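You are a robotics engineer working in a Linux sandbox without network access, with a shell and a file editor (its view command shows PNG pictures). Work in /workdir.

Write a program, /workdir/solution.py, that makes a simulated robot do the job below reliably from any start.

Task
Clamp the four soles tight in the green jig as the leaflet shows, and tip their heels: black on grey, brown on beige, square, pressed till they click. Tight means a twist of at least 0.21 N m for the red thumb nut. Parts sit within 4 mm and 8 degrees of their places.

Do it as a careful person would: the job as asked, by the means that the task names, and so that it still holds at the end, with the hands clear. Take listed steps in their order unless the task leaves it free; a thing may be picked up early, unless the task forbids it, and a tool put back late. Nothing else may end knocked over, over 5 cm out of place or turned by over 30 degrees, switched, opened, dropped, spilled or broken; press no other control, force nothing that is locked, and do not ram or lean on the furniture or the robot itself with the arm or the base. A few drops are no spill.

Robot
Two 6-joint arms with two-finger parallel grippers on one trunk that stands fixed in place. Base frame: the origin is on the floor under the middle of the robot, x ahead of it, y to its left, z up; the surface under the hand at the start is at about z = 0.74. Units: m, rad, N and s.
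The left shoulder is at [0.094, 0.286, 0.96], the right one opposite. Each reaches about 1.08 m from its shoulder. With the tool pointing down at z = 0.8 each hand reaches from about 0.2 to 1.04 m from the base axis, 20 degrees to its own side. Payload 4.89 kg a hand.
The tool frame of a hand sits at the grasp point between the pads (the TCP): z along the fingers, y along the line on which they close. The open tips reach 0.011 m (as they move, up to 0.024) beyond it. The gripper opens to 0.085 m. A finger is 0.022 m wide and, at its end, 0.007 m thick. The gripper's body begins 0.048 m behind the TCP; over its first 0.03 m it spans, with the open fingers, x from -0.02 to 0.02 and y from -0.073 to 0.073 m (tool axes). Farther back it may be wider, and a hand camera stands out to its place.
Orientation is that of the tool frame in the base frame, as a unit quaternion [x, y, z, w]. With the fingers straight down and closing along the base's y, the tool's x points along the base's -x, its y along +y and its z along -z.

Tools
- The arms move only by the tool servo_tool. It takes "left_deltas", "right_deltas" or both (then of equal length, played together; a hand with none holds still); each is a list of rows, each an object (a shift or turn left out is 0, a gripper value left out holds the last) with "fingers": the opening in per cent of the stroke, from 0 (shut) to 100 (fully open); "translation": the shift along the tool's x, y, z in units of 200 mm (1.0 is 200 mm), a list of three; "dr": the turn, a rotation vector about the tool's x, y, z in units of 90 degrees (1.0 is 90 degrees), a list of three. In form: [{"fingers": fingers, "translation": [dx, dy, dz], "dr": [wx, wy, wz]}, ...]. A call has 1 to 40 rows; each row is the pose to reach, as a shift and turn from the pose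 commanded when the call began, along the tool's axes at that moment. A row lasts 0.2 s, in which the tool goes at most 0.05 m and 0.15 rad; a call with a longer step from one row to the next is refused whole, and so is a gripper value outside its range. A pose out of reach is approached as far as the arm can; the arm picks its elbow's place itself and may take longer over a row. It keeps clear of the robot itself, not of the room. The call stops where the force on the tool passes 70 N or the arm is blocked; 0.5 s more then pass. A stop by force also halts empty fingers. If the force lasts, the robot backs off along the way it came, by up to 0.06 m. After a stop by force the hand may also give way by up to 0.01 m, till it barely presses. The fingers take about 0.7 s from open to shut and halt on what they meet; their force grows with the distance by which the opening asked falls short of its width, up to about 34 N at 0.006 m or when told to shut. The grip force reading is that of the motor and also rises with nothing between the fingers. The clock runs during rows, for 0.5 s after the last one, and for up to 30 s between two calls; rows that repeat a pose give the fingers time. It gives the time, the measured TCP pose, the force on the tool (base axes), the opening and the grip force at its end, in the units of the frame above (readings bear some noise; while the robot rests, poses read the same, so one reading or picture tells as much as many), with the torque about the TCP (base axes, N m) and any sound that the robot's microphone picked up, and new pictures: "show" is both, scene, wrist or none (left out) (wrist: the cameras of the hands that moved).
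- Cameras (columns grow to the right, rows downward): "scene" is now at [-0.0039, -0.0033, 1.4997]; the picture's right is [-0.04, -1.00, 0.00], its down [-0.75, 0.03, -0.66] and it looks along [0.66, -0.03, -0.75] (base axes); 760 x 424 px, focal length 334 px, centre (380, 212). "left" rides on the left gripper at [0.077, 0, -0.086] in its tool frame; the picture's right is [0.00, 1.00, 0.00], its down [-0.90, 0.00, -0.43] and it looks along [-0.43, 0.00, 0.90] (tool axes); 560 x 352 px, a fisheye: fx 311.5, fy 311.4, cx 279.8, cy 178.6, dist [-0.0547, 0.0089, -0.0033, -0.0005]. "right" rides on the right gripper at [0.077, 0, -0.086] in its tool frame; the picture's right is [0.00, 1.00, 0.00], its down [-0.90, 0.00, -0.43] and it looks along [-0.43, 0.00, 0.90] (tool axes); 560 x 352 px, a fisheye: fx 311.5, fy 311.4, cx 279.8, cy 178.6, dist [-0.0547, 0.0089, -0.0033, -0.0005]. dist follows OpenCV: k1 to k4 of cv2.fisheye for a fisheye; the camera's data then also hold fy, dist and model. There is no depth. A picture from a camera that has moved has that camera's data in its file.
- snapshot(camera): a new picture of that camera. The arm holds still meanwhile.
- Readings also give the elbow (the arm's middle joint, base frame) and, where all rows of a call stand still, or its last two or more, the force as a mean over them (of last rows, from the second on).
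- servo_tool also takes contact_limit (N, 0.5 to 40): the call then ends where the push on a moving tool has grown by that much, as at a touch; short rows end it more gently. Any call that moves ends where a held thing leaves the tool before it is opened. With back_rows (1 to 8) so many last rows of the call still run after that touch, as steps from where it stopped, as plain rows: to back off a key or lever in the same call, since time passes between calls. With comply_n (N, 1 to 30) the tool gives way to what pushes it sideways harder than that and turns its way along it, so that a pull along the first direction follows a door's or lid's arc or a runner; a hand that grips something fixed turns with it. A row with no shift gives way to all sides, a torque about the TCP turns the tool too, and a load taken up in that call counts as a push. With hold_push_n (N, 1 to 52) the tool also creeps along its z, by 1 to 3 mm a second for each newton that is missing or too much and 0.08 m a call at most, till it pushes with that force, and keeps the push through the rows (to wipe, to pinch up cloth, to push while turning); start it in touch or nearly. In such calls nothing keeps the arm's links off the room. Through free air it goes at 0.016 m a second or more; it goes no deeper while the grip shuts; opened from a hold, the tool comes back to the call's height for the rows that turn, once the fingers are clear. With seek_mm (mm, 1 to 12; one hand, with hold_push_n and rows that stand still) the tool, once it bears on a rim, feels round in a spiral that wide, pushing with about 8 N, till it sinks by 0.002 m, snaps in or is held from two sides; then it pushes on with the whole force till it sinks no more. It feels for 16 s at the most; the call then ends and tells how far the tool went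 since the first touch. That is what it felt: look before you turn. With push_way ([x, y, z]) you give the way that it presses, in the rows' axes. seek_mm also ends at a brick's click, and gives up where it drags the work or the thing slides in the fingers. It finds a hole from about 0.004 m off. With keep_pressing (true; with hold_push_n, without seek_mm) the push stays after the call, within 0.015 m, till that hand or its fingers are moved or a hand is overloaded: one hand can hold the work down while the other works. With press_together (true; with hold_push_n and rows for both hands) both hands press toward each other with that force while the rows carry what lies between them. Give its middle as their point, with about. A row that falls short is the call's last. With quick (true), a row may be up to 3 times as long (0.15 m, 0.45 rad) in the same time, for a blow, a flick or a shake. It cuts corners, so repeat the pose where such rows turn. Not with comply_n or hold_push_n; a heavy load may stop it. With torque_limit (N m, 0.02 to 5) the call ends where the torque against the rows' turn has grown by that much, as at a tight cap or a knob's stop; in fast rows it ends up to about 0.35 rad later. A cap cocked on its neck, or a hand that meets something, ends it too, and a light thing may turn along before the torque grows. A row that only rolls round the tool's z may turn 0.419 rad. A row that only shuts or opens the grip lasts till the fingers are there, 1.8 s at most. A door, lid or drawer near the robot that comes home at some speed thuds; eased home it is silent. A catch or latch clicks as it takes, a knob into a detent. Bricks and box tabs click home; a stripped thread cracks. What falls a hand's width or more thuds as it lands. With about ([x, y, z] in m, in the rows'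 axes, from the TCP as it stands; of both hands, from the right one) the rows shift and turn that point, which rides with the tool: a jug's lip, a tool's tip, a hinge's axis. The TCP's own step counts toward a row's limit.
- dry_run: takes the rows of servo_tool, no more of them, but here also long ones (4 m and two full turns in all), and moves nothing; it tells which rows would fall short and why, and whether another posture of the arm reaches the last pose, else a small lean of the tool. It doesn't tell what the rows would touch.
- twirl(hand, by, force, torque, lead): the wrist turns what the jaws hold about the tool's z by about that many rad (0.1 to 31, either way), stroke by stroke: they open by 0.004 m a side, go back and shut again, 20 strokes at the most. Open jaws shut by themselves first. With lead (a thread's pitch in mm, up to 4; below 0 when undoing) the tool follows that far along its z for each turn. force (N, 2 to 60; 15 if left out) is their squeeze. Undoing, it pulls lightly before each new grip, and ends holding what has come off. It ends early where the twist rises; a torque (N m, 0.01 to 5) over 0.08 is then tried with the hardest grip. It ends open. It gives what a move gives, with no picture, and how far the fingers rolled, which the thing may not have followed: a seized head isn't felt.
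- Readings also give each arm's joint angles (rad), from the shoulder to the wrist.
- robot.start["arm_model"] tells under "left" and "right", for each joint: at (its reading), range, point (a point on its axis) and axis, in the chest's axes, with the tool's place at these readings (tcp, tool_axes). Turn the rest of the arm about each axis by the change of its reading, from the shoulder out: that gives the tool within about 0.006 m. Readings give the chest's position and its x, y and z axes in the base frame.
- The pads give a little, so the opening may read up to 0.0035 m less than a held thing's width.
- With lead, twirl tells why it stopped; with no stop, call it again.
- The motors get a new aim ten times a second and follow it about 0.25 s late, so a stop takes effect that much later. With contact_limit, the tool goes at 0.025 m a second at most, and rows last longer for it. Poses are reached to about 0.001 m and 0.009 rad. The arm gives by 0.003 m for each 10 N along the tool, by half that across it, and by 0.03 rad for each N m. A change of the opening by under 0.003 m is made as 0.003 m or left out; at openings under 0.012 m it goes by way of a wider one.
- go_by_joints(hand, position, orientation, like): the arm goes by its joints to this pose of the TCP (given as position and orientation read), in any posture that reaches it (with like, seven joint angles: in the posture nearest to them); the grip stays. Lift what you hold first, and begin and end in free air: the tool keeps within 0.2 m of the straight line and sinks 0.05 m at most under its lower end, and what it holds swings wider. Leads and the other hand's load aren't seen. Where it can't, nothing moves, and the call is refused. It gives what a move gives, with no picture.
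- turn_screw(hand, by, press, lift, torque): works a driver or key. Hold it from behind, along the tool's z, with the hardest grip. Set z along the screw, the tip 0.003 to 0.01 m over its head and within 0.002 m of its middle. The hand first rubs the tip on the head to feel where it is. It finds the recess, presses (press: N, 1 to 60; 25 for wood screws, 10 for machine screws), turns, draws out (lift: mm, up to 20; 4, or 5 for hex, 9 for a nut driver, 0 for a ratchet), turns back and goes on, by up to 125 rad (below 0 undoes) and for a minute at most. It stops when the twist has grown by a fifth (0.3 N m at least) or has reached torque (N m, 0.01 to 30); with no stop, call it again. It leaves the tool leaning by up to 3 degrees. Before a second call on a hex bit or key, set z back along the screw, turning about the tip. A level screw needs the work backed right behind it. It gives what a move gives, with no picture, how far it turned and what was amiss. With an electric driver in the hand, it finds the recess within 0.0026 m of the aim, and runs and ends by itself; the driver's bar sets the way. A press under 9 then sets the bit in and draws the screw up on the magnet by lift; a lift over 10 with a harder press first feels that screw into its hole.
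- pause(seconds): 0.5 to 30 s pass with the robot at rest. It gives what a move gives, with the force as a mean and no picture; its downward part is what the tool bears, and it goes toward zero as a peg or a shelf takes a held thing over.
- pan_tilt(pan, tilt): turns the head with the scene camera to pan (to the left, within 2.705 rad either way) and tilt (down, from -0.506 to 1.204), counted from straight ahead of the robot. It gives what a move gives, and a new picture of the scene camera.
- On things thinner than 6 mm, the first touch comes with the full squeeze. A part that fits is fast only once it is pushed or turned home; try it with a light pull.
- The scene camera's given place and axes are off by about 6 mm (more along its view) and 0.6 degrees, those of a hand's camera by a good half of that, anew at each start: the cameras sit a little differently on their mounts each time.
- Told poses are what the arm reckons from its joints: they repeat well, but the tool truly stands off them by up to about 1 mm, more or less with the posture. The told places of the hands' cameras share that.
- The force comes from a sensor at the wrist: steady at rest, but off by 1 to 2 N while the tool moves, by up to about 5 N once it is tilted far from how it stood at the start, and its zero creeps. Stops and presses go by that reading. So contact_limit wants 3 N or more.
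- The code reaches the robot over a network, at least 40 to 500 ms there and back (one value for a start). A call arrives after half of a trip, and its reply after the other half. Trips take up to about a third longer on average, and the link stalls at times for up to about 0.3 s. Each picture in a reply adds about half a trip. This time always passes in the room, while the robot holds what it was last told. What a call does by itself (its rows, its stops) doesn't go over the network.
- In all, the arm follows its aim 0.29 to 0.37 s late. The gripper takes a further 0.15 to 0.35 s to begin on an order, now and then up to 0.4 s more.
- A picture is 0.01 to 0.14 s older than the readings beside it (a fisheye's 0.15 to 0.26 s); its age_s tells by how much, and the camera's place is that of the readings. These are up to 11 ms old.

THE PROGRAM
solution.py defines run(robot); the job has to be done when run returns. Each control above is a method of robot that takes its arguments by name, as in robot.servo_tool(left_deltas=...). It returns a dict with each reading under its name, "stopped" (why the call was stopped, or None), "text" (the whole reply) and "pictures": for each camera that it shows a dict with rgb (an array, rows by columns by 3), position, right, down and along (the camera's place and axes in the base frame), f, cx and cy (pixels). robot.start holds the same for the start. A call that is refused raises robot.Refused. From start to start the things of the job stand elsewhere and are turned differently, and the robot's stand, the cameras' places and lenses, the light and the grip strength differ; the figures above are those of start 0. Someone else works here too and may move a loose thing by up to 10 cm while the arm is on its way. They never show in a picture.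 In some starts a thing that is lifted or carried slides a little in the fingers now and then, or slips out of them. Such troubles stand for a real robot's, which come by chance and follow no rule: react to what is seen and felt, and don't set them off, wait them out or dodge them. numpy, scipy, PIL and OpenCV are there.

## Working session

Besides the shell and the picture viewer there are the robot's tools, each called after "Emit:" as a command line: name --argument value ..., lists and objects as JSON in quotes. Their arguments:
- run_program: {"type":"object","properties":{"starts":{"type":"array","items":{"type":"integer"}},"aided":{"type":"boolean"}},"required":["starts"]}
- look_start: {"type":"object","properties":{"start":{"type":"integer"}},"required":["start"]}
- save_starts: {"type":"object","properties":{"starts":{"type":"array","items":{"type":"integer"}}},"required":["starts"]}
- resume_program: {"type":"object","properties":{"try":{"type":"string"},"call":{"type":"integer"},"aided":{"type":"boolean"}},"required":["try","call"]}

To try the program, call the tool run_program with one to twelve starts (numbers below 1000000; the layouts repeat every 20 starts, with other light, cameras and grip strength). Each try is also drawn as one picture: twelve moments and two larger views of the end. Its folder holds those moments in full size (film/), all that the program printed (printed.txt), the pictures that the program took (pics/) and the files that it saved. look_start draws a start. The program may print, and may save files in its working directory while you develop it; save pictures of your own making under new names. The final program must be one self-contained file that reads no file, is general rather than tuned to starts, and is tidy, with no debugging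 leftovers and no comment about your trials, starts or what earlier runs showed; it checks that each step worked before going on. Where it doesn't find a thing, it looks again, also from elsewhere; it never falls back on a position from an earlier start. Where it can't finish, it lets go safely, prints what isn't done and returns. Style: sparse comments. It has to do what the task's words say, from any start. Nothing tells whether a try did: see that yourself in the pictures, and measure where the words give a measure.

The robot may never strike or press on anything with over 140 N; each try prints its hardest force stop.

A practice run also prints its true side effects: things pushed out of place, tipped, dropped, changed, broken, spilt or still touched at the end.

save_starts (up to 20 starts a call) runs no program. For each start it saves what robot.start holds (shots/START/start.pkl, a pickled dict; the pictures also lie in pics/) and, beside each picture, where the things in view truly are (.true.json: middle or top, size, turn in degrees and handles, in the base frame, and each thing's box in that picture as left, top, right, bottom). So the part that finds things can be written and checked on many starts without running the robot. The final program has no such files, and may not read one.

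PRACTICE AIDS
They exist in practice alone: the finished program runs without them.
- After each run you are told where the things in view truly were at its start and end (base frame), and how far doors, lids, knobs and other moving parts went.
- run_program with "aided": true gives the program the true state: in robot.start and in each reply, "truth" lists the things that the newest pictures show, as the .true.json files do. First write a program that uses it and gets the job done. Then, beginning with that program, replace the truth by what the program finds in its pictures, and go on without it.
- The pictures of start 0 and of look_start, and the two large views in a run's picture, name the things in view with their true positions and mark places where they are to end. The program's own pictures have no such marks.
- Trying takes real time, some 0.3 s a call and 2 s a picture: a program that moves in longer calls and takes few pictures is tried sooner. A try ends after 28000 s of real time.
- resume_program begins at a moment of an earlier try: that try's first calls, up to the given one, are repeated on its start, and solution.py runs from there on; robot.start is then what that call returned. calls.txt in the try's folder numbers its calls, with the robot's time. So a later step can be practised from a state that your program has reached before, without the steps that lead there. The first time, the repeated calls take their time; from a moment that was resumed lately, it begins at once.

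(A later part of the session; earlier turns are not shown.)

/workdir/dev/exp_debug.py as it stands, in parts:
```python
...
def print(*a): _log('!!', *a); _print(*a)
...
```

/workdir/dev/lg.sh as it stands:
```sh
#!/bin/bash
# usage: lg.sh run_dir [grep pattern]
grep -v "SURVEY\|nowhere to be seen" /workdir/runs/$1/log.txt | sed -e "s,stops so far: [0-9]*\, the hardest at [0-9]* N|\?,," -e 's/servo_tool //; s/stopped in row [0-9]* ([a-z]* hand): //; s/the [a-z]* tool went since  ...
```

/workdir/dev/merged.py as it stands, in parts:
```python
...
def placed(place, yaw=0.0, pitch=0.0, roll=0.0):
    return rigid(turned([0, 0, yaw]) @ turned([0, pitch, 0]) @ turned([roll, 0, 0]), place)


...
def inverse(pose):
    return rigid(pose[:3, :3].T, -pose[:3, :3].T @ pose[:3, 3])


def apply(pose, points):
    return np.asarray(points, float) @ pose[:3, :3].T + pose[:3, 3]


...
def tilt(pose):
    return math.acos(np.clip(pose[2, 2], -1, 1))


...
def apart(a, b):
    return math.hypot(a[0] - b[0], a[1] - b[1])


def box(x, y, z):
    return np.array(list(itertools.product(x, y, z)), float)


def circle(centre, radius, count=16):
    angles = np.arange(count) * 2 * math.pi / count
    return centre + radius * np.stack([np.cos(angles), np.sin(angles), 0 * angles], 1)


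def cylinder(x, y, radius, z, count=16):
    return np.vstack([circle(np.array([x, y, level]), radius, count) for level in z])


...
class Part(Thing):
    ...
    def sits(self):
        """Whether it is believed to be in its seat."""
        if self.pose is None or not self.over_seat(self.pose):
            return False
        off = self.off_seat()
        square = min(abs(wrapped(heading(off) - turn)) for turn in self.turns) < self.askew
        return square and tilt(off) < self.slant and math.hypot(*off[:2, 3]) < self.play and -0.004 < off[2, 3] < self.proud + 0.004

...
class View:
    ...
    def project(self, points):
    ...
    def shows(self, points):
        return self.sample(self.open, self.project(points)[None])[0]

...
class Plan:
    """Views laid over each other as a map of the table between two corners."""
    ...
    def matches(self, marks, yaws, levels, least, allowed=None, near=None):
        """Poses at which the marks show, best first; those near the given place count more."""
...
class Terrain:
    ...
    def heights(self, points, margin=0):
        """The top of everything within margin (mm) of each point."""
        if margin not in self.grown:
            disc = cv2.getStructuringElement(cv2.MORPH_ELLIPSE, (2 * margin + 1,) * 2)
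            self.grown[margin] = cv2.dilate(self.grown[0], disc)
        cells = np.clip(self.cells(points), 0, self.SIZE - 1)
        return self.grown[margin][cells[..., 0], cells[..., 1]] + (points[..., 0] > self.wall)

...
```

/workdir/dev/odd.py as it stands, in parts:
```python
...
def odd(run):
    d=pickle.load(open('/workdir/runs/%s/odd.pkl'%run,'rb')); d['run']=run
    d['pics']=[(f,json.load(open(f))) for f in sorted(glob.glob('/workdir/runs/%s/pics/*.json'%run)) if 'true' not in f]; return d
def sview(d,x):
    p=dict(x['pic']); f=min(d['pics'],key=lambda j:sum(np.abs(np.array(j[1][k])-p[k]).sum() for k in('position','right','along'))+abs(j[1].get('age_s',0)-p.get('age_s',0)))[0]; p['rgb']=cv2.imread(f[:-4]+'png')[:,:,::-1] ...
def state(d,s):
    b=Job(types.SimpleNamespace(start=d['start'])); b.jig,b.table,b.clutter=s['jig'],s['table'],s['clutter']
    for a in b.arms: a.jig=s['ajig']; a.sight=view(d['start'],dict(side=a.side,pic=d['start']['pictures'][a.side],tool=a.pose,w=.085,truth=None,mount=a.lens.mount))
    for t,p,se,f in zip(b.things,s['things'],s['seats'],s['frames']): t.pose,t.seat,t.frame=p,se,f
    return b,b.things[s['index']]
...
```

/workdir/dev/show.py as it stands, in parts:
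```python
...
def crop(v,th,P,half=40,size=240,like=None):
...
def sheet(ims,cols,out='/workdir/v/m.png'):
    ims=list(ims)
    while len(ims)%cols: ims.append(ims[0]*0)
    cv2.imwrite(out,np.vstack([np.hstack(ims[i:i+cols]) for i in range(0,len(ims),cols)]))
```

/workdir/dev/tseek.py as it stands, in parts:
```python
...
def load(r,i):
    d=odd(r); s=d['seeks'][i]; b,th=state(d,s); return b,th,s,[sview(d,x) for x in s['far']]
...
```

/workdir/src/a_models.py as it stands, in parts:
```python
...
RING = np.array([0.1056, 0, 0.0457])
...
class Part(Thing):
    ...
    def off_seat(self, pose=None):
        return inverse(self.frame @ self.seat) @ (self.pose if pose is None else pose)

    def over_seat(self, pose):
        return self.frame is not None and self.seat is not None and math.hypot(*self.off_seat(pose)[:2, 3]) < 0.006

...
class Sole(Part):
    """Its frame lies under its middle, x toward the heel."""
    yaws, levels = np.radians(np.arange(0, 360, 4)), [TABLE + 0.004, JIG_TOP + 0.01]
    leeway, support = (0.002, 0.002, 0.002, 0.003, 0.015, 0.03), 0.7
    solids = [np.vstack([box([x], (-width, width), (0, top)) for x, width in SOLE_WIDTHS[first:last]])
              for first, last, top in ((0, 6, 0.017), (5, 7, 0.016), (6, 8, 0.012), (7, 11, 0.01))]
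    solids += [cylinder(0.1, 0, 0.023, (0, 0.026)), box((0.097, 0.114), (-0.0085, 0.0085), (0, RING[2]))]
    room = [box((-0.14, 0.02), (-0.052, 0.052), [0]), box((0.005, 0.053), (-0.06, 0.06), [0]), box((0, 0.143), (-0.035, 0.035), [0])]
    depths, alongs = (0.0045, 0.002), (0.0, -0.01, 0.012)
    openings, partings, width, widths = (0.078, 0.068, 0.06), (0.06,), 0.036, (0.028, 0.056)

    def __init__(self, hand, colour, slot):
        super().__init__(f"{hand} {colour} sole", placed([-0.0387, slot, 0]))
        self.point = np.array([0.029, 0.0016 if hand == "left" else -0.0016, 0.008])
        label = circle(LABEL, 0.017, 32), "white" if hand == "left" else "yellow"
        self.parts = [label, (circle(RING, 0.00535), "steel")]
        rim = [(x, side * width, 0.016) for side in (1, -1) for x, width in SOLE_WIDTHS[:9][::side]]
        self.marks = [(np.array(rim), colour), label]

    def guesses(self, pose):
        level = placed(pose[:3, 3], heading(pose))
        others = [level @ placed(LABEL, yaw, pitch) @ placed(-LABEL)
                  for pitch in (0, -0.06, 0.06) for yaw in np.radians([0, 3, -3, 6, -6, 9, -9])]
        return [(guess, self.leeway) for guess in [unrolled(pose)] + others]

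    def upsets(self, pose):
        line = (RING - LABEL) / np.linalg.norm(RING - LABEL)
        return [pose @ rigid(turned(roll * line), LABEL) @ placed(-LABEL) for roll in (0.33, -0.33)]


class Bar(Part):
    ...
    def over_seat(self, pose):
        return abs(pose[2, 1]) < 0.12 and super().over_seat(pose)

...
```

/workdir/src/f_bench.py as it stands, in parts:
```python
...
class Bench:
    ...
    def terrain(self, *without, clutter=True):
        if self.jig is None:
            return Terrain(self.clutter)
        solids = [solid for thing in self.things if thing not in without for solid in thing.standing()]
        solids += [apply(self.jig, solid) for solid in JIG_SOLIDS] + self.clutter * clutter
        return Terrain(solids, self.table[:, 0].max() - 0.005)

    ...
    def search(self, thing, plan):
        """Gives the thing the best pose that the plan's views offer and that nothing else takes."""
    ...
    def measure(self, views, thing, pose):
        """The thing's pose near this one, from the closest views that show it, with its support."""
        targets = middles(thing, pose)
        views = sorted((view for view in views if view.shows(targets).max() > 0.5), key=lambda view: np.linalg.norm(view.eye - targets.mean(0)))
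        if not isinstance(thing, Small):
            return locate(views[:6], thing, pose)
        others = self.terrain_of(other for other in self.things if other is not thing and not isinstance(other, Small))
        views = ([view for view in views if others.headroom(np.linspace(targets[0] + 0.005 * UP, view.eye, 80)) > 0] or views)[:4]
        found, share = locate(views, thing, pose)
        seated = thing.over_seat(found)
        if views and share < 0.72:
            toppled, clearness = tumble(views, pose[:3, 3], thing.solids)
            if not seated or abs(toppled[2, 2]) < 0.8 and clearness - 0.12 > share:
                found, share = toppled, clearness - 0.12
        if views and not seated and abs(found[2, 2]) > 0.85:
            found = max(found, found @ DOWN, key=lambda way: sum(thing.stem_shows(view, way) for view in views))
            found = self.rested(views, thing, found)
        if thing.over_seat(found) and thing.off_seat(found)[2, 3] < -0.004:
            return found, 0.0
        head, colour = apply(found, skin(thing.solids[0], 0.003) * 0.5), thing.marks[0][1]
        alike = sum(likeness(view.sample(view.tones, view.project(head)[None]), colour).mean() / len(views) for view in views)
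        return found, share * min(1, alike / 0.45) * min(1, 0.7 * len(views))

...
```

```bash
cd /workdir; n=$(grep -n "INJECT brown" runs/044_start592/log.txt | tail -1 | cut -d: -f1); dev/lg.sh 044_start592 . 210 | sed -n '/INJECT brown/,$p' | tail -42; for r in 583 587 595; do echo $r; dev/lg.sh 044_start$r 'snap\|saw b.* tip.*seat' 170 | tail -3; done
```

```text
[401 1460s] saw brown tip q0.78 [0.457 -0.1 0.7542] yaw 90 tilt 0.0 moved 0.7 
[401 1460s] take right [0.457 -0.1 0.7731] [-0.01 -0. -0.] 0.028 -> [0.825 0.0073 0.8246] [0.01 0. 0.] 0.028 True
[407 1470s] held w 0.0181 off [0.3 -0.1 -0.2]
[409 1478s] INJECT brown tip [0.8257 -0.0552 0.8016]
[413 1484s] SEEK brown tip [0.826 -0.0394 0.8291]
[417 1498s] found [0.8036 -0.1234 0.7468] tilt 90
[417 1498s] !! Trying to set a brown tip on the right beige sole: the brown tip slipped out.
[417 1498s] PUT brown tip [0.8036 -0.1234 0.7468] cpu 159
[420 1521s] saw right beige sole q0.97 [0.7185 0.0084 0.752] yaw 1 tilt 0.0 moved 2.3 seat [1.1 0. 0.] 0.5 
[422 1532s] saw brown tip q0.77 [0.8024 -0.1206 0.7488] yaw 164 tilt 87.7 moved 3.6 
[425 1555s] saw right beige sole q0.98 [0.7197 0.0066 0.7516] yaw 0 tilt 0.2 moved 2.1 seat [0.8 -0. -0.4] 0.5 
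[427 1565s] saw brown tip q0.76 [0.804 -0.1226 0.7496] yaw 25 tilt 90.0 moved 2.7 
[427 1565s] take left [0.799 -0.1142 0.772] [1.97 -0.8 -0.06] 0.028 -> [0.8013 0.0091 0.8153] [0.01 0.77 0.] 0.028 True
[433 1593s] held w 0.0183 off [0.2 0.2 0.3]
[437 1607s] hover off [-0.3 0. 15.] w 0.0183 
[438 1610s] {'cl': 3} left [0.8002 0.009 0.8182] F [-0.6, 0.8, 1.1] w 0.0183 touch
[439 1613s] {'cl': 6} left [0.7999 0.009 0.8158] F [0.9, 0.6, 1.4] w 0.0183 touch
[444 1624s] saw brown tip q0.00 [0.8238 0.009 0.7958] yaw 1 tilt 11.8 moved 10.4 seat [0.1 -0.3 -4.3] 0.5 
[444 1624s] SEEK brown tip [0.8227 0.0091 0.8061]
[447 1638s] found [0.9059 -0.1041 0.7558] tilt 124
[449 1653s] saw brown tip q0.45 [0.9091 -0.1069 0.7514] yaw -40 tilt 147.7 moved 6.1 
[449 1653s] SEEK brown tip [0.9059 -0.1041 0.7558]
[452 1668s] found [0.9059 -0.1041 0.7558] tilt 124
[454 1682s] saw brown tip q0.14 [0.9051 -0.1061 0.7634] yaw 21 tilt 36.9 moved 7.9 
[454 1682s] SEEK brown tip [0.9059 -0.1041 0.7558]
[457 1697s] !! Trying to set a brown tip on the right beige sole: the brown tip is gone.
[496 1891s] PUT brown tip [0.8259 0.1113 0.7932] cpu 251
[499 1925s] saw brown tip q0.73 [0.8243 0.1017 0.7984] yaw 179 tilt 15.5 moved 11.0 
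[499 1925s] take left [0.83 0.096 0.8275] [-0.8 0.3 0.] 0.029 ROUGH -> [0.465 -0. 0.7832] [0. 0.3 0.] 0.029 False
[505 1941s] shut on 0.0 [0.8298 0.0959 0.828]
[506 1943s] !! Trying to set a brown tip on the right beige sole: the brown tip wasn't caught.
[526 2021s] PUT brown tip [0.8243 0.1017 0.7984] cpu 268
[529 2042s] saw brown tip q0.77 [0.8236 0.1028 0.7997] yaw 179 tilt 0.0 moved 1.9 
[529 2042s] take left [0.8178 0.0972 0.8287] [0.77 -0.3 0.] 0.029 ROUGH -> [0.4489 -0. 0.7832] [0. -0.3 0.] 0.029 False
[536 2062s] shut on 0.0 [0.8173 0.097 0.8289]
[537 2063s] !! Trying to set a brown tip on the right beige sole: the brown tip wasn't caught.
[537 2063s] PUT brown tip [0.8236 0.1028 0.7997] cpu 278
[540 2081s] saw brown tip q0.32 [0.8236 0.1028 0.8009] yaw -2 tilt 2.3 moved 1.2 
[540 2081s] SEEK brown tip [0.8236 0.1028 0.7997]
[543 2098s] !! Trying to set a brown tip on the right beige sole: the brown tip is gone.
[583 2299s] !! Not done: find the brown tip; set a brown tip on the right beige sole.
[583 2299s] END cpu 331
583
[591 2102s] saw brown tip q0.87 [0.7239 -0.1908 0.8046] yaw 2 tilt 0.0 moved 1.1 seat [-0.5 1.2 4.4] 1.9 
[598 2115s] {'push': 20} right [0.7245 -0.1909 0.8263] F [-5.7, -1.5, 21.3] w 0.0 heard: snap
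[601 2122s] saw brown tip q0.79 [0.7243 -0.1911 0.8] yaw 1 tilt 0.0 moved 0.5 seat [-0.1 0.9 -0.2] 1.0 
587
[552 2011s] saw brown tip q0.85 [0.7225 -0.1939 0.8053] yaw -2 tilt 0.0 moved 1.6 seat [-1.8 -1.8 5.3] -2.0 
[560 2027s] {'push': 30} right [0.7236 -0.194 0.8265] F [-6.8, -0.7, 31.3] w 0.0 heard: snap
[563 2034s] saw brown tip q0.75 [0.7238 -0.1935 0.8] yaw -2 tilt 0.0 moved 1.4 seat [-0.5 -1.4 0.] -1.7 
595
[531 1906s] saw brown tip q0.81 [0.7224 -0.2933 0.8044] yaw 91 tilt 0.0 moved 0.7 seat [-1.8 -0.3 3.6] 0.9 
[539 1922s] {'push': 30} right [0.7228 -0.293 0.8266] F [-4.2, -0.8, 30.2] w 0.0 heard: snap
[542 1929s] saw brown tip q0.75 [0.723 -0.2933 0.8001] yaw 91 tilt 0.0 moved 0.9 seat [-1.3 -0.3 -0.7] 0.2 
```

```bash
cd /workdir/dev && cat > /tmp/c.py <<'EOF'
import sys; sys.path.insert(0,'/workdir/dev')
from tseek import *
r='044_start592'; d=odd(r); true=np.array([.795,.011,.769]); ims=[]
for call in (427,444):
    s=[s for s in d['shots'] if s['views'][-1]['call']==call][0]; b,th=state(d,s)
    ims+=[crop(sview(d,x),th,s['pose'],60 if call==427 else 130,300) for x in s['views']]
i=[k for k,s in enumerate(d['seeks']) if s['far'][-1]['call']==447][0]
b,th,s,views=load(r,i); at=s['at']; th.last=np.r_[at,.8]
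plan=Plan(views,at-.3,at+.3,th.cell); ground=b.terrain(*b.nuts,*b.tips,clutter=False)
for pose,score in plan.matches(th.marks,[0],th.levels,.2,None,th.last):
    Q,q=b.measure(views,th,pose); print('  ',pose[:3,3],'%.2f %.2f'%(score,q),Q[:3,3],'tilt %.0f'%np.degrees(tilt(Q)),ground.heights(Q[:3,3]),'<<<' if apart(true,pose[:3,3])<.02 else '')
Q,q=b.measure(views,th,placed(true)); print('  at true',q,Q[:3,3],np.degrees(tilt(Q)),ground.heights(Q[:3,3]),ground.heights(Q[:3,3],9))
ims+=[crop(v,th,Q,60,300) for v in views]
sheet(ims,4)
EOF
export OMP_NUM_THREADS=1 OPENBLAS_NUM_THREADS=1; python3 /tmp/c.py
```

```text
   [0.797 0.009 0.767] 0.96 0.75 [0.797 0.011 0.766] tilt 0 0.7779223 <<<
   [0.829 0.107 0.78 ] 0.84 0.75 [0.824 0.103 0.8  ] tilt 0 0.79789084 
   [0.831 0.091 0.755] 0.80 0.53 [0.828 0.088 0.763] tilt 57 0.7781952 
   [ 0.825 -0.007  0.767] 0.76 0.46 [ 0.829 -0.005  0.759] tilt 32 0.7779223 
   [0.819 0.021 0.767] 0.57 0.33 [0.829 0.023 0.773] tilt 62 0.7779223 
   [0.963 0.219 0.744] 0.57 0.33 [0.969 0.227 0.735] tilt 150 0.793 
   [0.785 0.089 0.755] 0.50 0.33 [0.778 0.086 0.757] tilt 99 0.7621958 
   [ 0.977 -0.017  0.78 ] 0.48 0.39 [ 0.983 -0.016  0.775] tilt 29 0.8029375 
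   [ 0.891 -0.129  0.78 ] 0.48 0.28 [ 0.898 -0.133  0.777] tilt 80 0.75226766 
   [ 1.015 -0.043  0.78 ] 0.46 0.30 [ 1.015 -0.045  0.779] tilt 62 0.8493125 
   [ 0.903 -0.105  0.755] 0.46 0.55 [ 0.906 -0.104  0.756] tilt 124 0.75226766 
   [ 0.891 -0.091  0.744] 0.46 0.03 [ 0.895 -0.081  0.748] tilt 113 0.74 
  at true 0.7399591116600203 [0.797 0.011 0.766] 0.0 0.7779223 0.7779223
```

View /workdir/v/m.png

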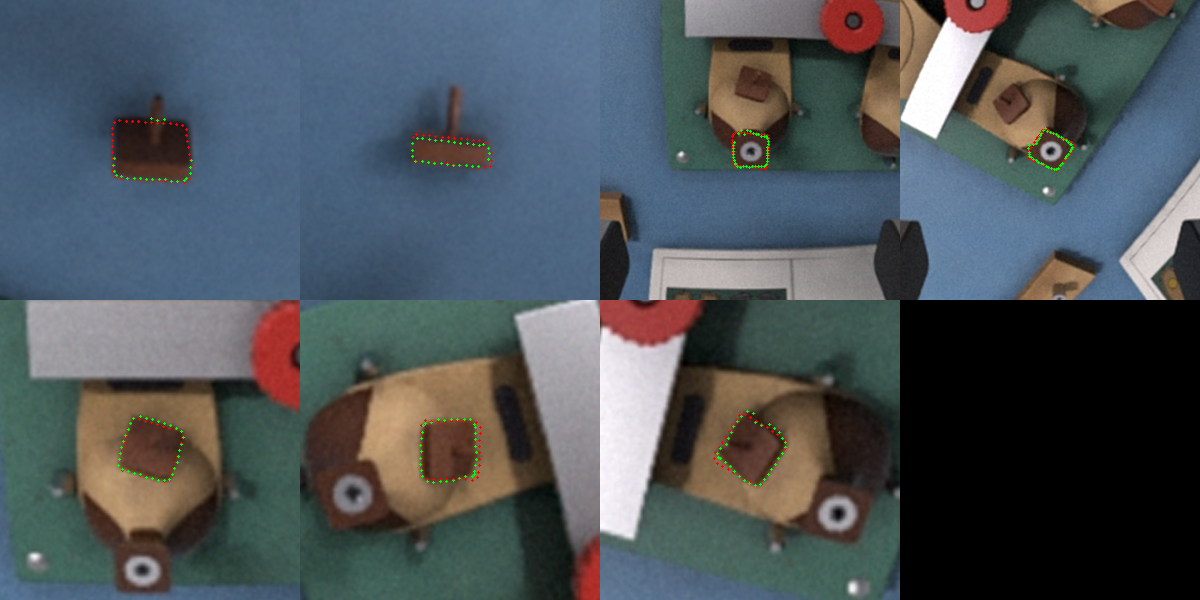

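```bash
cd /workdir/dev && cat > /tmp/h.py <<'EOF'
import sys; sys.path.insert(0,'/workdir/dev')
from tseek import *
import glob
best=[]
for r in ('044_start592','044_start580','044_start589'):
    d=odd(r)
    for s in d['shots']:
        b,th=state(d,s)
        for sole in b.soles[2:]:
            if not sole.sits(): continue
            for x in s['views']:
                eye=apply(x['tool'],[.077,0,-.086]); h=apply(sole.pose,[.1,0,.02]); ray=apply(inverse(sole.pose),eye)-[.1,0,.02]; dist=np.linalg.norm(ray)
                loc=apply(inverse(x['tool']),h)-[.077,0,-.086]; ang=np.arccos(loc@[-.43,0,.9]/np.linalg.norm(loc))
                if dist<.25 and ang<.75: best.append((abs(ray[1])/dist-dist,r,x,sole.pose))
best.sort(key=lambda t:-t[0]); ims=[]
for sc,r,x,P in best[:40:4]:
    v=sview(odd(r),x); c=apply(P,[.095,0,.022])
    if v.shows(c[None])[0]<.5: continue
    half=.04/np.linalg.norm(v.eye-c)*311; im=raw(v,c,half,400); k=200/half; c0=v.project(c)
    for (cx,rad,z),col in (((.1,.023,.012),(0,255,0)),((.1,.023,.026),(0,0,255)),((.104,.015,.026),(255,255,0))):
        for p in v.project(apply(P,circle(np.array([cx,0,z]),rad,40))): cv2.circle(im,tuple(((p-c0)*k+200).astype(int)),1,col,-1)
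    ims.append(im)
sheet(ims[:6],3)
EOF
export OMP_NUM_THREADS=1 OPENBLAS_NUM_THREADS=1; python3 /tmp/h.py
```

```text
(no output)
```

View /workdir/v/m.png

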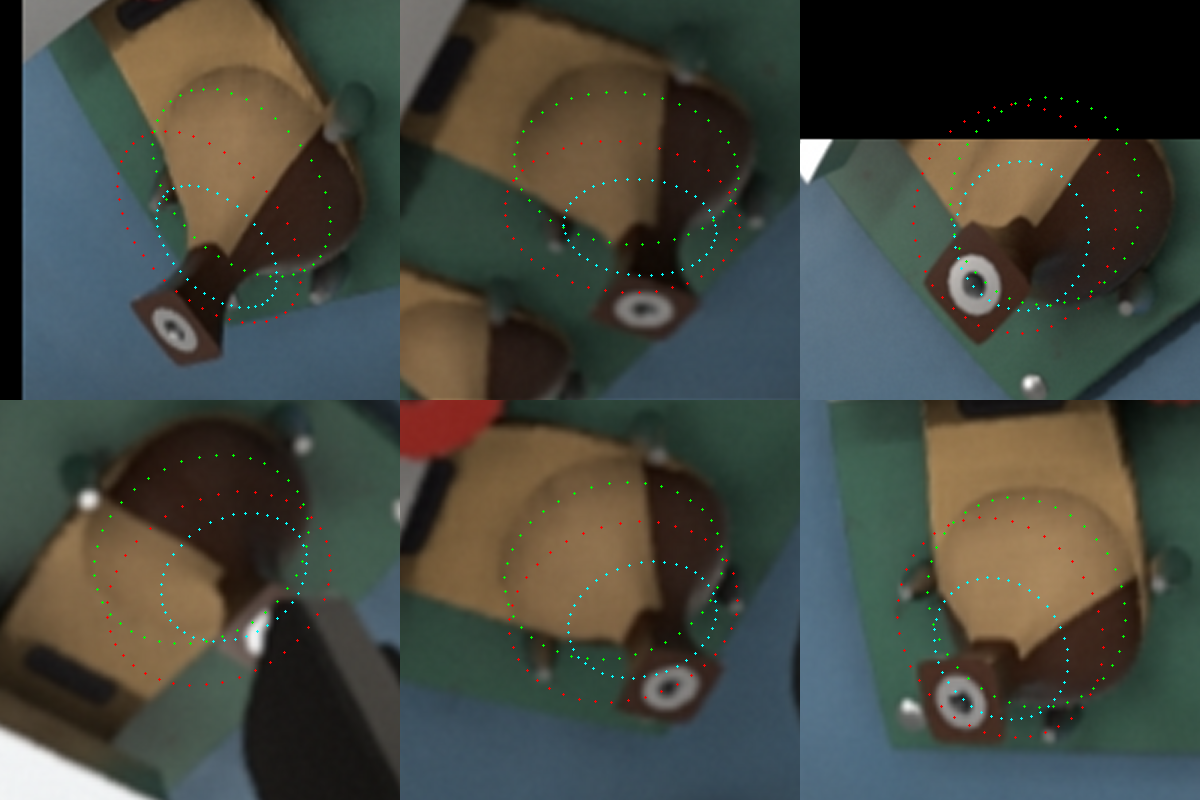

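```bash
cd /workdir && python3 - <<'EOF'
import sys; sys.path.insert(0,'/workdir/dev'); from ed import *
sub('a_models.py','''    solids += [cylinder(0.1, 0, 0.023, (0, 0.026)), box((0.097, 0.114), (-0.0085, 0.0085), (0, RING[2]))]
''','''    solids += [cylinder(x, 0, radius, (0, top)) for x, radius, top in ((0.1, 0.023, 0.013), (0.103, 0.017, 0.02), (0.105, 0.012, 0.027))]
    solids += [box((0.097, 0.114), (-0.0085, 0.0085), (0, RING[2]))]
''')
sub('f_bench.py','''        if thing.over_seat(found) and thing.off_seat(found)[2, 3] < -0.004:
            return found, 0.0
''','''        sunk = thing.over_seat(found) and thing.off_seat(found)[2, 3] < -0.004
        settled = [other.place for other in self.parts if other is not thing and other.name == thing.name and (other.fast or other.seen)]
        if sunk or any(np.linalg.norm(place - found[:3, 3]) < 0.014 for place in settled):
            return found, 0.0
''')
EOF
cat > /tmp/st.py <<'EOF'
import re,glob,collections
for f in sorted(glob.glob('/workdir/runs/0[34]*/log.txt')):
    L=open(f).read().split('\n')
    for i,l in enumerate(L):
        m=re.search(r'take (\w+) \[.*?\] \[(.*?)\] .*-> \[.*?\] \[(.*?)\] \S+ True',l)
        if not m: continue
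        prev=[x for x in L[max(0,i-4):i] if 'saw' in x]
        if not prev or 'tip' not in prev[-1]: continue
        g,r=[list(map(float,m.group(k).split())) for k in(2,3)]
        if abs(g[1]-r[1])<.3: continue
        out=[]
        for x in L[i+1:i+40]:
            if 'INJECT' in x or '!!' in x: out=None if 'go in' not in x else out+['NOGO']; break
            if 'contact_limit' in x or 'seek_mm' in x: out.append(re.search(r'(left|right) \[(.*?)\]',x).group(2).split()[2]+('s' if 'seek' in x else ''))
            if 'saw' in x: out.append(re.sub(r'\s+',' ',x.split('saw')[1].split('TRUE')[0])[11:]); break
        if out: print(f.split('/')[3][:3],f.split('/')[3][9:],g[1],r[1],re.search(r'-> \[(.*?)\]',l).group(1).split()[2],out)
EOF
python3 /tmp/st.py | cut -c1-190
```

```text
030 505 -1.1 0.44 0.8231 ['0.7675', '0.8272', '0.8241', 'q0.77 [0.7236 0.0534 0.8054] yaw 1 tilt 0.0 moved 2.3 seat [ 0.7 -0.4 4.3] 0.5 ']
030 509 -0.95 0.62 0.8188 ['0.8225', '0.8198', 'q0.88 [ 0.7246 -0.0013 0.8061] yaw 88 tilt 11.2 moved 0.9 seat [-0.2 0.1 6.1] -1.4 ']
033 514 -0.65 0.33 0.8241 ['0.8265', '0.8243', 'q0.87 [ 0.7235 -0.0021 0.806 ] yaw 91 tilt 0.0 moved 0.5 seat [-0.4 -0.4 5.3] 0.7 ']
033 514 -0.8 0.15 0.8252 ['0.8284', '0.8265', 'q0.77 [ 0.725 -0.1929 0.8065] yaw 2 tilt 4.5 moved 0.9 seat [0.9 0.4 6. ] 2.2 ']
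033 515 -1.1 0.47 0.8221 ['0.828', '0.8255', '0.8215s', '0.8214', 'q0.78 [ 0.7217 -0.006 0.8058] yaw 1 tilt 12.6 moved 1.4 seat [-2.3 1.6 5.6] 1.0 ']
033 515 -0.95 0.62 0.8191 ['0.8228', '0.8216', '0.8168s', '0.8167', 'q0.83 [ 0.7223 -0.1036 0.8053] yaw 92 tilt 0.0 moved 0.7 seat [-1.4 -0.8 5. ] 2.7 ']
040 560 -1.1 0.47 0.8223 ['0.8279', '0.8251', '0.8206s', '0.8205', 'q0.76 [0.7221 0.1447 0.8051] yaw 0 tilt 0.0 moved 0.9 seat [-2.5 0.3 4.6] 0.4 ']
040 560 -1.1 0.48 0.8229 ['0.8305', '0.8304', '0.8234s', '0.8234', 'q0.83 [ 0.7243 -0.1435 0.8046] yaw 1 tilt 0.0 moved 3.6 seat [ 0.2 -1.6 3.5] 0.7 ']
040 563 -0.8 0.23 0.8249 ['0.828', '0.8273', '0.8243s', '0.8242', 'q0.76 [0.7239 0.0923 0.8056] yaw -2 tilt 0.0 moved 1.1 seat [ 0.8 -0.8 5.3] -2.4 ']
040 563 -0.3 0.65 0.8217 ['0.8238', '0.823', '0.817s', 'q0.76 [ 0.723 -0.0979 0.8032] yaw 3 tilt 16.5 moved 1.1 seat [-0. -0.8 2.6] 2.6 ']
040 563 -0.8 0.14 0.8252 ['0.8306', '0.8274', 'q0.83 [ 0.7252 -0.192 0.8071] yaw -1 tilt 0.0 moved 2.0 seat [1.2 0.3 6.7] -0.9 ']
040 565 -0.95 0.58 0.8197 ['0.7711', '0.8244', '0.8235', '0.8185s', '0.8184', 'q0.74 [0.7226 0.2417 0.8055] yaw 2 tilt 0.0 moved 1.2 seat [-2.3 0. 5.4] 2.3 ']
040 565 -1.1 0.47 0.822 ['0.7686', '0.8279', '0.8279', '0.8s', 'q0.33 [0.7271 0.0531 0.7911] yaw -0 tilt 150.0 moved 11.1 seat [ 3.1 0.5 -9. ] -0.2 ']
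040 565 0.15 -0.65 0.823 ['0.7924', '0.828', '0.8263', '0.8227s', '0.8227', 'q0.80 [0.7224 0.0526 0.8055] yaw -90 tilt 7.6 moved 0.8 seat [-1.6 0. 5.4] -0.5 ']
040 565 -0.8 0.15 0.8251 ['0.7683', '0.8285', '0.8278', '0.824s', '0.8238', 'q0.78 [ 0.7229 -0.0419 0.8049] yaw 3 tilt 6.7 moved 0.8 seat [0.6 2.1 4.5] 2.9 ']
040 566 -0.95 0.58 0.8196 ['0.8227', '0.8203', 'q0.80 [ 0.7742 -0.1426 0.8056] yaw 0 tilt 0.0 moved 0.8 seat [-0. -0.1 5.6] 0.1 ']
040 570 -0.65 0.33 0.8244 ['0.8276', '0.8263', 'q0.83 [ 0.7248 -0.0968 0.8082] yaw -0 tilt 0.0 moved 0.5 seat [ 0.6 -0.5 7.1] -0.2 ']
040 571 -0.95 0.03 0.8264 ['0.7682', '0.8301', '0.8295', '0.8245s', '0.8245', 'q0.90 [0.8242 0.0538 0.8043] yaw 2 tilt 6.5 moved 0.2 seat [-0.4 2.3 3.5] 2.4 ']
040 577 -1.1 0.47 0.8221 ['0.8258', '0.8229', 'q0.76 [0.7228 0.1929 0.8066] yaw 93 tilt 8.6 moved 1.2 seat [-0.9 -0.2 6.4] 2.9 ']
040 577 -0.8 0.19 0.8248 ['0.828', '0.827', '0.823s', '0.823', 'q0.78 [0.7218 0.0967 0.8068] yaw 4 tilt 17.8 moved 2.3 seat [-2.4 0.3 6.3] 3.9 ']
040 577 -0.95 0.04 0.826 ['0.8302', '0.8286', '0.8246s', '0.8246', 'q0.76 [0.7222 0.0025 0.8055] yaw 3 tilt 21.8 moved 0.6 seat [-1.8 0.3 5.1] 3.3 ']
040 579 -0.95 0.62 0.8188 ['0.8235', '0.8228', '0.819s', '0.8189', 'q0.89 [ 0.7726 -0.0988 0.8046] yaw 93 tilt 0.0 moved 0.9 seat [-1.4 -1. 4.6] 3.2 ']
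042 565 -0.95 0.07 0.8256 ['0.8306', '0.83', '0.826s', '0.8259', 'q0.76 [0.7223 0.2413 0.8061] yaw 1 tilt 13.0 moved 1.0 seat [-2.3 -1.1 6. ] 0.5 ']
042 565 -0.95 0.04 0.8262 ['0.8304', '0.8301', '0.8259s', '0.8259', 'q0.80 [0.7222 0.0532 0.8047] yaw -0 tilt 0.0 moved 1.4 seat [-2.2 -0.2 4.2] -0.5 ']
042 571 -0.95 0.04 0.8263 ['0.8298', '0.8285', '0.8251s', '0.8251', 'q0.81 [0.8248 0.2432 0.8048] yaw 0 tilt 0.0 moved 0.7 seat [1.5 1.4 4.2] 0.2 ']
042 571 -0.95 0.63 0.8191 ['0.8237', '0.8191', 'q0.85 [0.8225 0.0523 0.8056] yaw -0 tilt 0.0 moved 1.7 seat [-0.7 0.6 5.2] 0.1 ']
042 571 -0.95 0.58 0.8201 ['0.8231', '0.8203', 'q0.82 [ 0.8246 -0.0419 0.806 ] yaw 2 tilt 0.0 moved 0.8 seat [0.2 0.1 5.5] 1.2 ']
042 582 -0.8 0.19 0.8252 ['0.8283', '0.8247', 'q0.80 [ 0.723 -0.0068 0.8063] yaw 3 tilt 7.9 moved 0.6 seat [ 0. -0.3 5.4] 3.0 ']
042 582 -0.65 0.34 0.8236 ['0.8262', '0.8238', 'q0.73 [ 0.7233 -0.1009 0.8068] yaw -90 tilt 14.4 moved 2.0 seat [0.3 1.3 6.3] 0.1 ']
042 585 -1.1 0.48 0.8226 ['0.8268', '0.8257', '0.8189s', 'q0.80 [0.7229 0.0524 0.8022] yaw 3 tilt 0.0 moved 1.4 seat [-1. 0.3 1.4] 3.9 ']
042 591 -0.8 0.18 0.8248 ['0.7675', '0.828', '0.825', 'q0.80 [0.824 0.1477 0.8049] yaw 0 tilt 1.8 moved 1.3 seat [-0.1 -0.2 4.4] 0.2 ']
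042 591 -0.95 0.59 0.8201 ['0.7706', '0.8271', '0.827', '0.8196s', '0.8195', 'q0.78 [0.8241 0.0519 0.8045] yaw 3 tilt 4.8 moved 2.1 seat [-0.2 -1.8 3.9] 2.5 ']
042 598 -0.8 0.73 0.8169 ['0.823', '0.823', '0.8149s', '0.8149', 'q0.69 [ 0.7235 -0.0022 0.8061] yaw -86 tilt 19.1 moved 1.7 seat [0.6 0.9 5.5] 4.7 ']
042 598 -0.95 0.04 0.8261 ['0.8315', '0.8288', '0.8253s', '0.8253', 'q0.76 [ 0.723 -0.0969 0.8056] yaw 0 tilt 0.0 moved 1.0 seat [-1.8 1.2 5.1] 1.0 ']
043 585 -0.5 0.15 0.8256 ['0.8303', '0.8303', '0.8272s', '0.8276', 'q0.71 [0.7286 0.1476 0.8076] yaw 1 tilt 0.0 moved 2.6 seat [4.2 0. 6.5] 0.6 ']
043 585 -1.1 0.48 0.8222 ['0.8268', '0.8257', '0.8221s', '0.8221', 'q0.78 [ 0.7224 -0.0412 0.8046] yaw 1 tilt 5.2 moved 1.3 seat [-1.8 1.1 4.2] 1.3 ']
044 580 -0.95 0.62 0.8189 ['0.8227', '0.822', '0.8174s', '0.8174', 'q0.80 [0.7248 0.1413 0.8042] yaw -1 tilt 0.0 moved 0.3 seat [ 1.4 -1.1 4. ] -1.3 ']
044 580 0.15 1.13 0.8193 ['0.8236', '0.8226', '0.8185s', '0.8186', 'q0.73 [0.7229 0.0458 0.805 ] yaw 85 tilt 15.5 moved 0.9 seat [-1.3 -1.3 4.7] -4.7 ']
044 583 -1.09 0.47 0.822 ['0.8296', '0.8253', '0.8219s', '0.8218', 'q0.83 [0.7225 0.0936 0.8045] yaw 2 tilt 0.0 moved 1.6 seat [-0.9 1.3 4.4] 2.3 ']
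044 583 -0.95 0.58 0.8199 ['0.8235', '0.8226', '0.8175s', '0.818', 'q0.76 [ 0.7222 -0.0034 0.8042] yaw 5 tilt 8.0 moved 0.5 seat [-1. -0. 3.9] 5.0 ']
044 583 -0.95 0.58 0.82 ['0.8251', '0.8227', '0.8187s', '0.8185', 'q0.87 [ 0.7217 -0.0953 0.8053] yaw 1 tilt 0.0 moved 0.9 seat [-1.7 1.6 4.9] 1.4 ']
044 583 -0.8 0.14 0.825 ['0.8316', '0.8299', '0.8235s', '0.8236', 'q0.87 [ 0.7239 -0.1908 0.8046] yaw 2 tilt 0.0 moved 1.1 seat [-0.5 1.2 4.4] 1.9 ']
044 587 -0.8 0.14 0.8254 ['0.8293', '0.828', '0.8253s', '0.8253', 'q0.78 [0.7257 0.0926 0.8044] yaw 89 tilt 0.0 moved 1.4 seat [ 2.6 -1.1 3.8] -1.1 ']
044 587 -0.8 0.22 0.8239 ['0.8288', '0.8274', '0.824s', '0.8238', 'q0.85 [ 0.7225 -0.1939 0.8053] yaw -2 tilt 0.0 moved 1.6 seat [-1.8 -1.8 5.3] -2.0 ']
044 589 -0.95 0.62 0.8188 ['0.8228', '0.822', '0.8184s', '0.8184', 'q0.80 [0.7227 0.0926 0.8063] yaw 93 tilt 0.0 moved 0.8 seat [-1.4 -0.6 6.3] 3.3 ']
044 589 -0.95 0.62 0.8193 ['0.8236', '0.8226', '0.8184s', '0.8181', 'q0.72 [ 0.7224 -0.0014 0.8056] yaw 2 tilt 0.0 moved 0.6 seat [-0.9 1.9 5. ] 2.4 ']
044 589 0.3 -0.61 0.8221 ['0.8253', '0.8244', '0.8205s', '0.8205', 'q0.79 [ 0.7226 -0.0985 0.8047] yaw 92 tilt 0.0 moved 0.5 seat [-0.5 -2.3 4.3] 1.6 ']
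044 589 -1.1 0.43 0.8226 ['0.8265', '0.8254', '0.8207s', '0.8207', 'q0.82 [ 0.7246 -0.1905 0.8051] yaw -93 tilt 0.0 moved 0.8 seat [0.6 0.9 4.7] -2.6 ']
044 591 -0.95 0.03 0.8263 ['0.8285', '0.8261', 'q0.82 [0.8243 0.2438 0.8058] yaw -0 tilt 3.8 moved 0.7 seat [-0.2 0.1 5.2] -0.4 ']
044 591 -0.95 0.63 0.8193 ['0.8257', '0.8255', '0.818s', '0.818', 'q0.74 [0.8233 0.1486 0.8043] yaw 1 tilt 0.0 moved 1.5 seat [-0.8 -0.2 3.6] 0.6 ']
044 591 -0.95 0.04 0.8262 ['0.8321', '0.8303', '0.8248s', '0.8246', 'q0.85 [0.8236 0.0519 0.8046] yaw -1 tilt 0.0 moved 2.2 seat [-0.9 -0.7 4.1] -0.7 ']
044 591 -0.95 0.03 0.8259 ['0.8299', '0.829', '0.8255s', '0.8255', 'q0.84 [ 0.8231 -0.0422 0.8056] yaw -0 tilt 0.0 moved 0.8 seat [-1.5 -0.8 5.4] -0.6 ']
044 592 -0.8 0.14 0.8251 ['0.8301', '0.8249', 'q0.87 [0.8237 0.1028 0.8068] yaw 2 tilt 20.3 moved 0.9 seat [0.1 0.1 6.4] 2.7 ']
044 592 -0.8 0.77 0.8153 ['0.8182', '0.8158', 'q0.00 [0.8238 0.009 0.7958] yaw 1 tilt 11.8 moved 10.4 seat [ 0.1 -0.3 -4.3] 0.5 ']
044 593 -0.65 0.37 0.8229 ['0.8274', '0.8248', 'q0.84 [0.7728 0.1933 0.8077] yaw -1 tilt 7.3 moved 0.2 seat [-0.4 0.3 7.5] -1.1 ']
044 593 -0.95 0.03 0.8268 ['0.8324', '0.8318', '0.8253s', '0.8253', 'q0.80 [0.7724 0.0993 0.8057] yaw 3 tilt 10.2 moved 1.6 seat [-0.6 -0. 4.6] 2.1 ']
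044 593 -0.65 0.33 0.8243 ['0.8272', '0.8256', 'q0.83 [0.7729 0.004 0.8069] yaw 1 tilt 0.0 moved 0.9 seat [ 0.4 -0. 6.4] 1.0 ']
044 595 -0.95 0.04 0.8258 ['0.8302', '0.8292', '0.8262s', '0.8259', 'q0.79 [ 0.7229 -0.1037 0.8057] yaw -1 tilt 0.0 moved 1.1 seat [-1.3 -2.1 5.5] -1.8 ']
```

```bash
cd /workdir; ls; ls dev src; wc -l src/*
```

```text
__pycache__
bak
corr0.pkl
dev
pics
runs
shots
solution.py
src
start0
summ.py
t1.py
v
dev:
base0.py
build.sh
cal.py
calib.pkl
cam0.py
col0.py
crops.py
data.py
dmont.py
drop_poses.pkl
drops.py
ed.py
ev1.py
ev2.py
ev3.py
ev4.py
exp_build.py
exp_ch.py
exp_data.py
exp_debug.py
exp_drop.py
exp_dry.py
exp_hand.py
exp_nut.py
exp_pts.py
exp_resume.py
exp_slip.py
exp_stop.py
exp_survey.py
exp_tip.py
exp_try.py
lg.sh
lib.py
meas.py
merged.py
mont.py
odd.py
off.json
res.sh
rs.py
rsb.py
show.py
sum.sh
sv.py
sv_400.pkl
sv_401.pkl
sv_402.pkl
sv_403.pkl
sv_404.pkl
sv_405.pkl
sv_406.pkl
sv_407.pkl
sv_408.pkl
sv_409.pkl
sv_410.pkl
sv_411.pkl
sv_412.pkl
sv_413.pkl
sv_414.pkl
sv_415.pkl
sv_416.pkl
sv_417.pkl
sv_418.pkl
sv_419.pkl
svl.py
t.py
t_cand.py
t_ik.py
t_like.py
t_sil.py
t_tab.py
t_tone.py
tall.py
tbar.py
tdrop.py
tleaf.py
tplan.py
troll.py
tseek.py
tsole.py
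tsurv.py

src:
a_base.py
a_models.py
b_view.py
c_fit.py
c_search.py
d_arm.py
e_terrain.py
f_bench.py
g_hands.py
h_job.py
  133 src/a_base.py
  285 src/a_models.py
  106 src/b_view.py
  136 src/c_fit.py
  102 src/c_search.py
  167 src/d_arm.py
   87 src/e_terrain.py
  260 src/f_bench.py
  172 src/g_hands.py
  283 src/h_job.py
 1731 total
```

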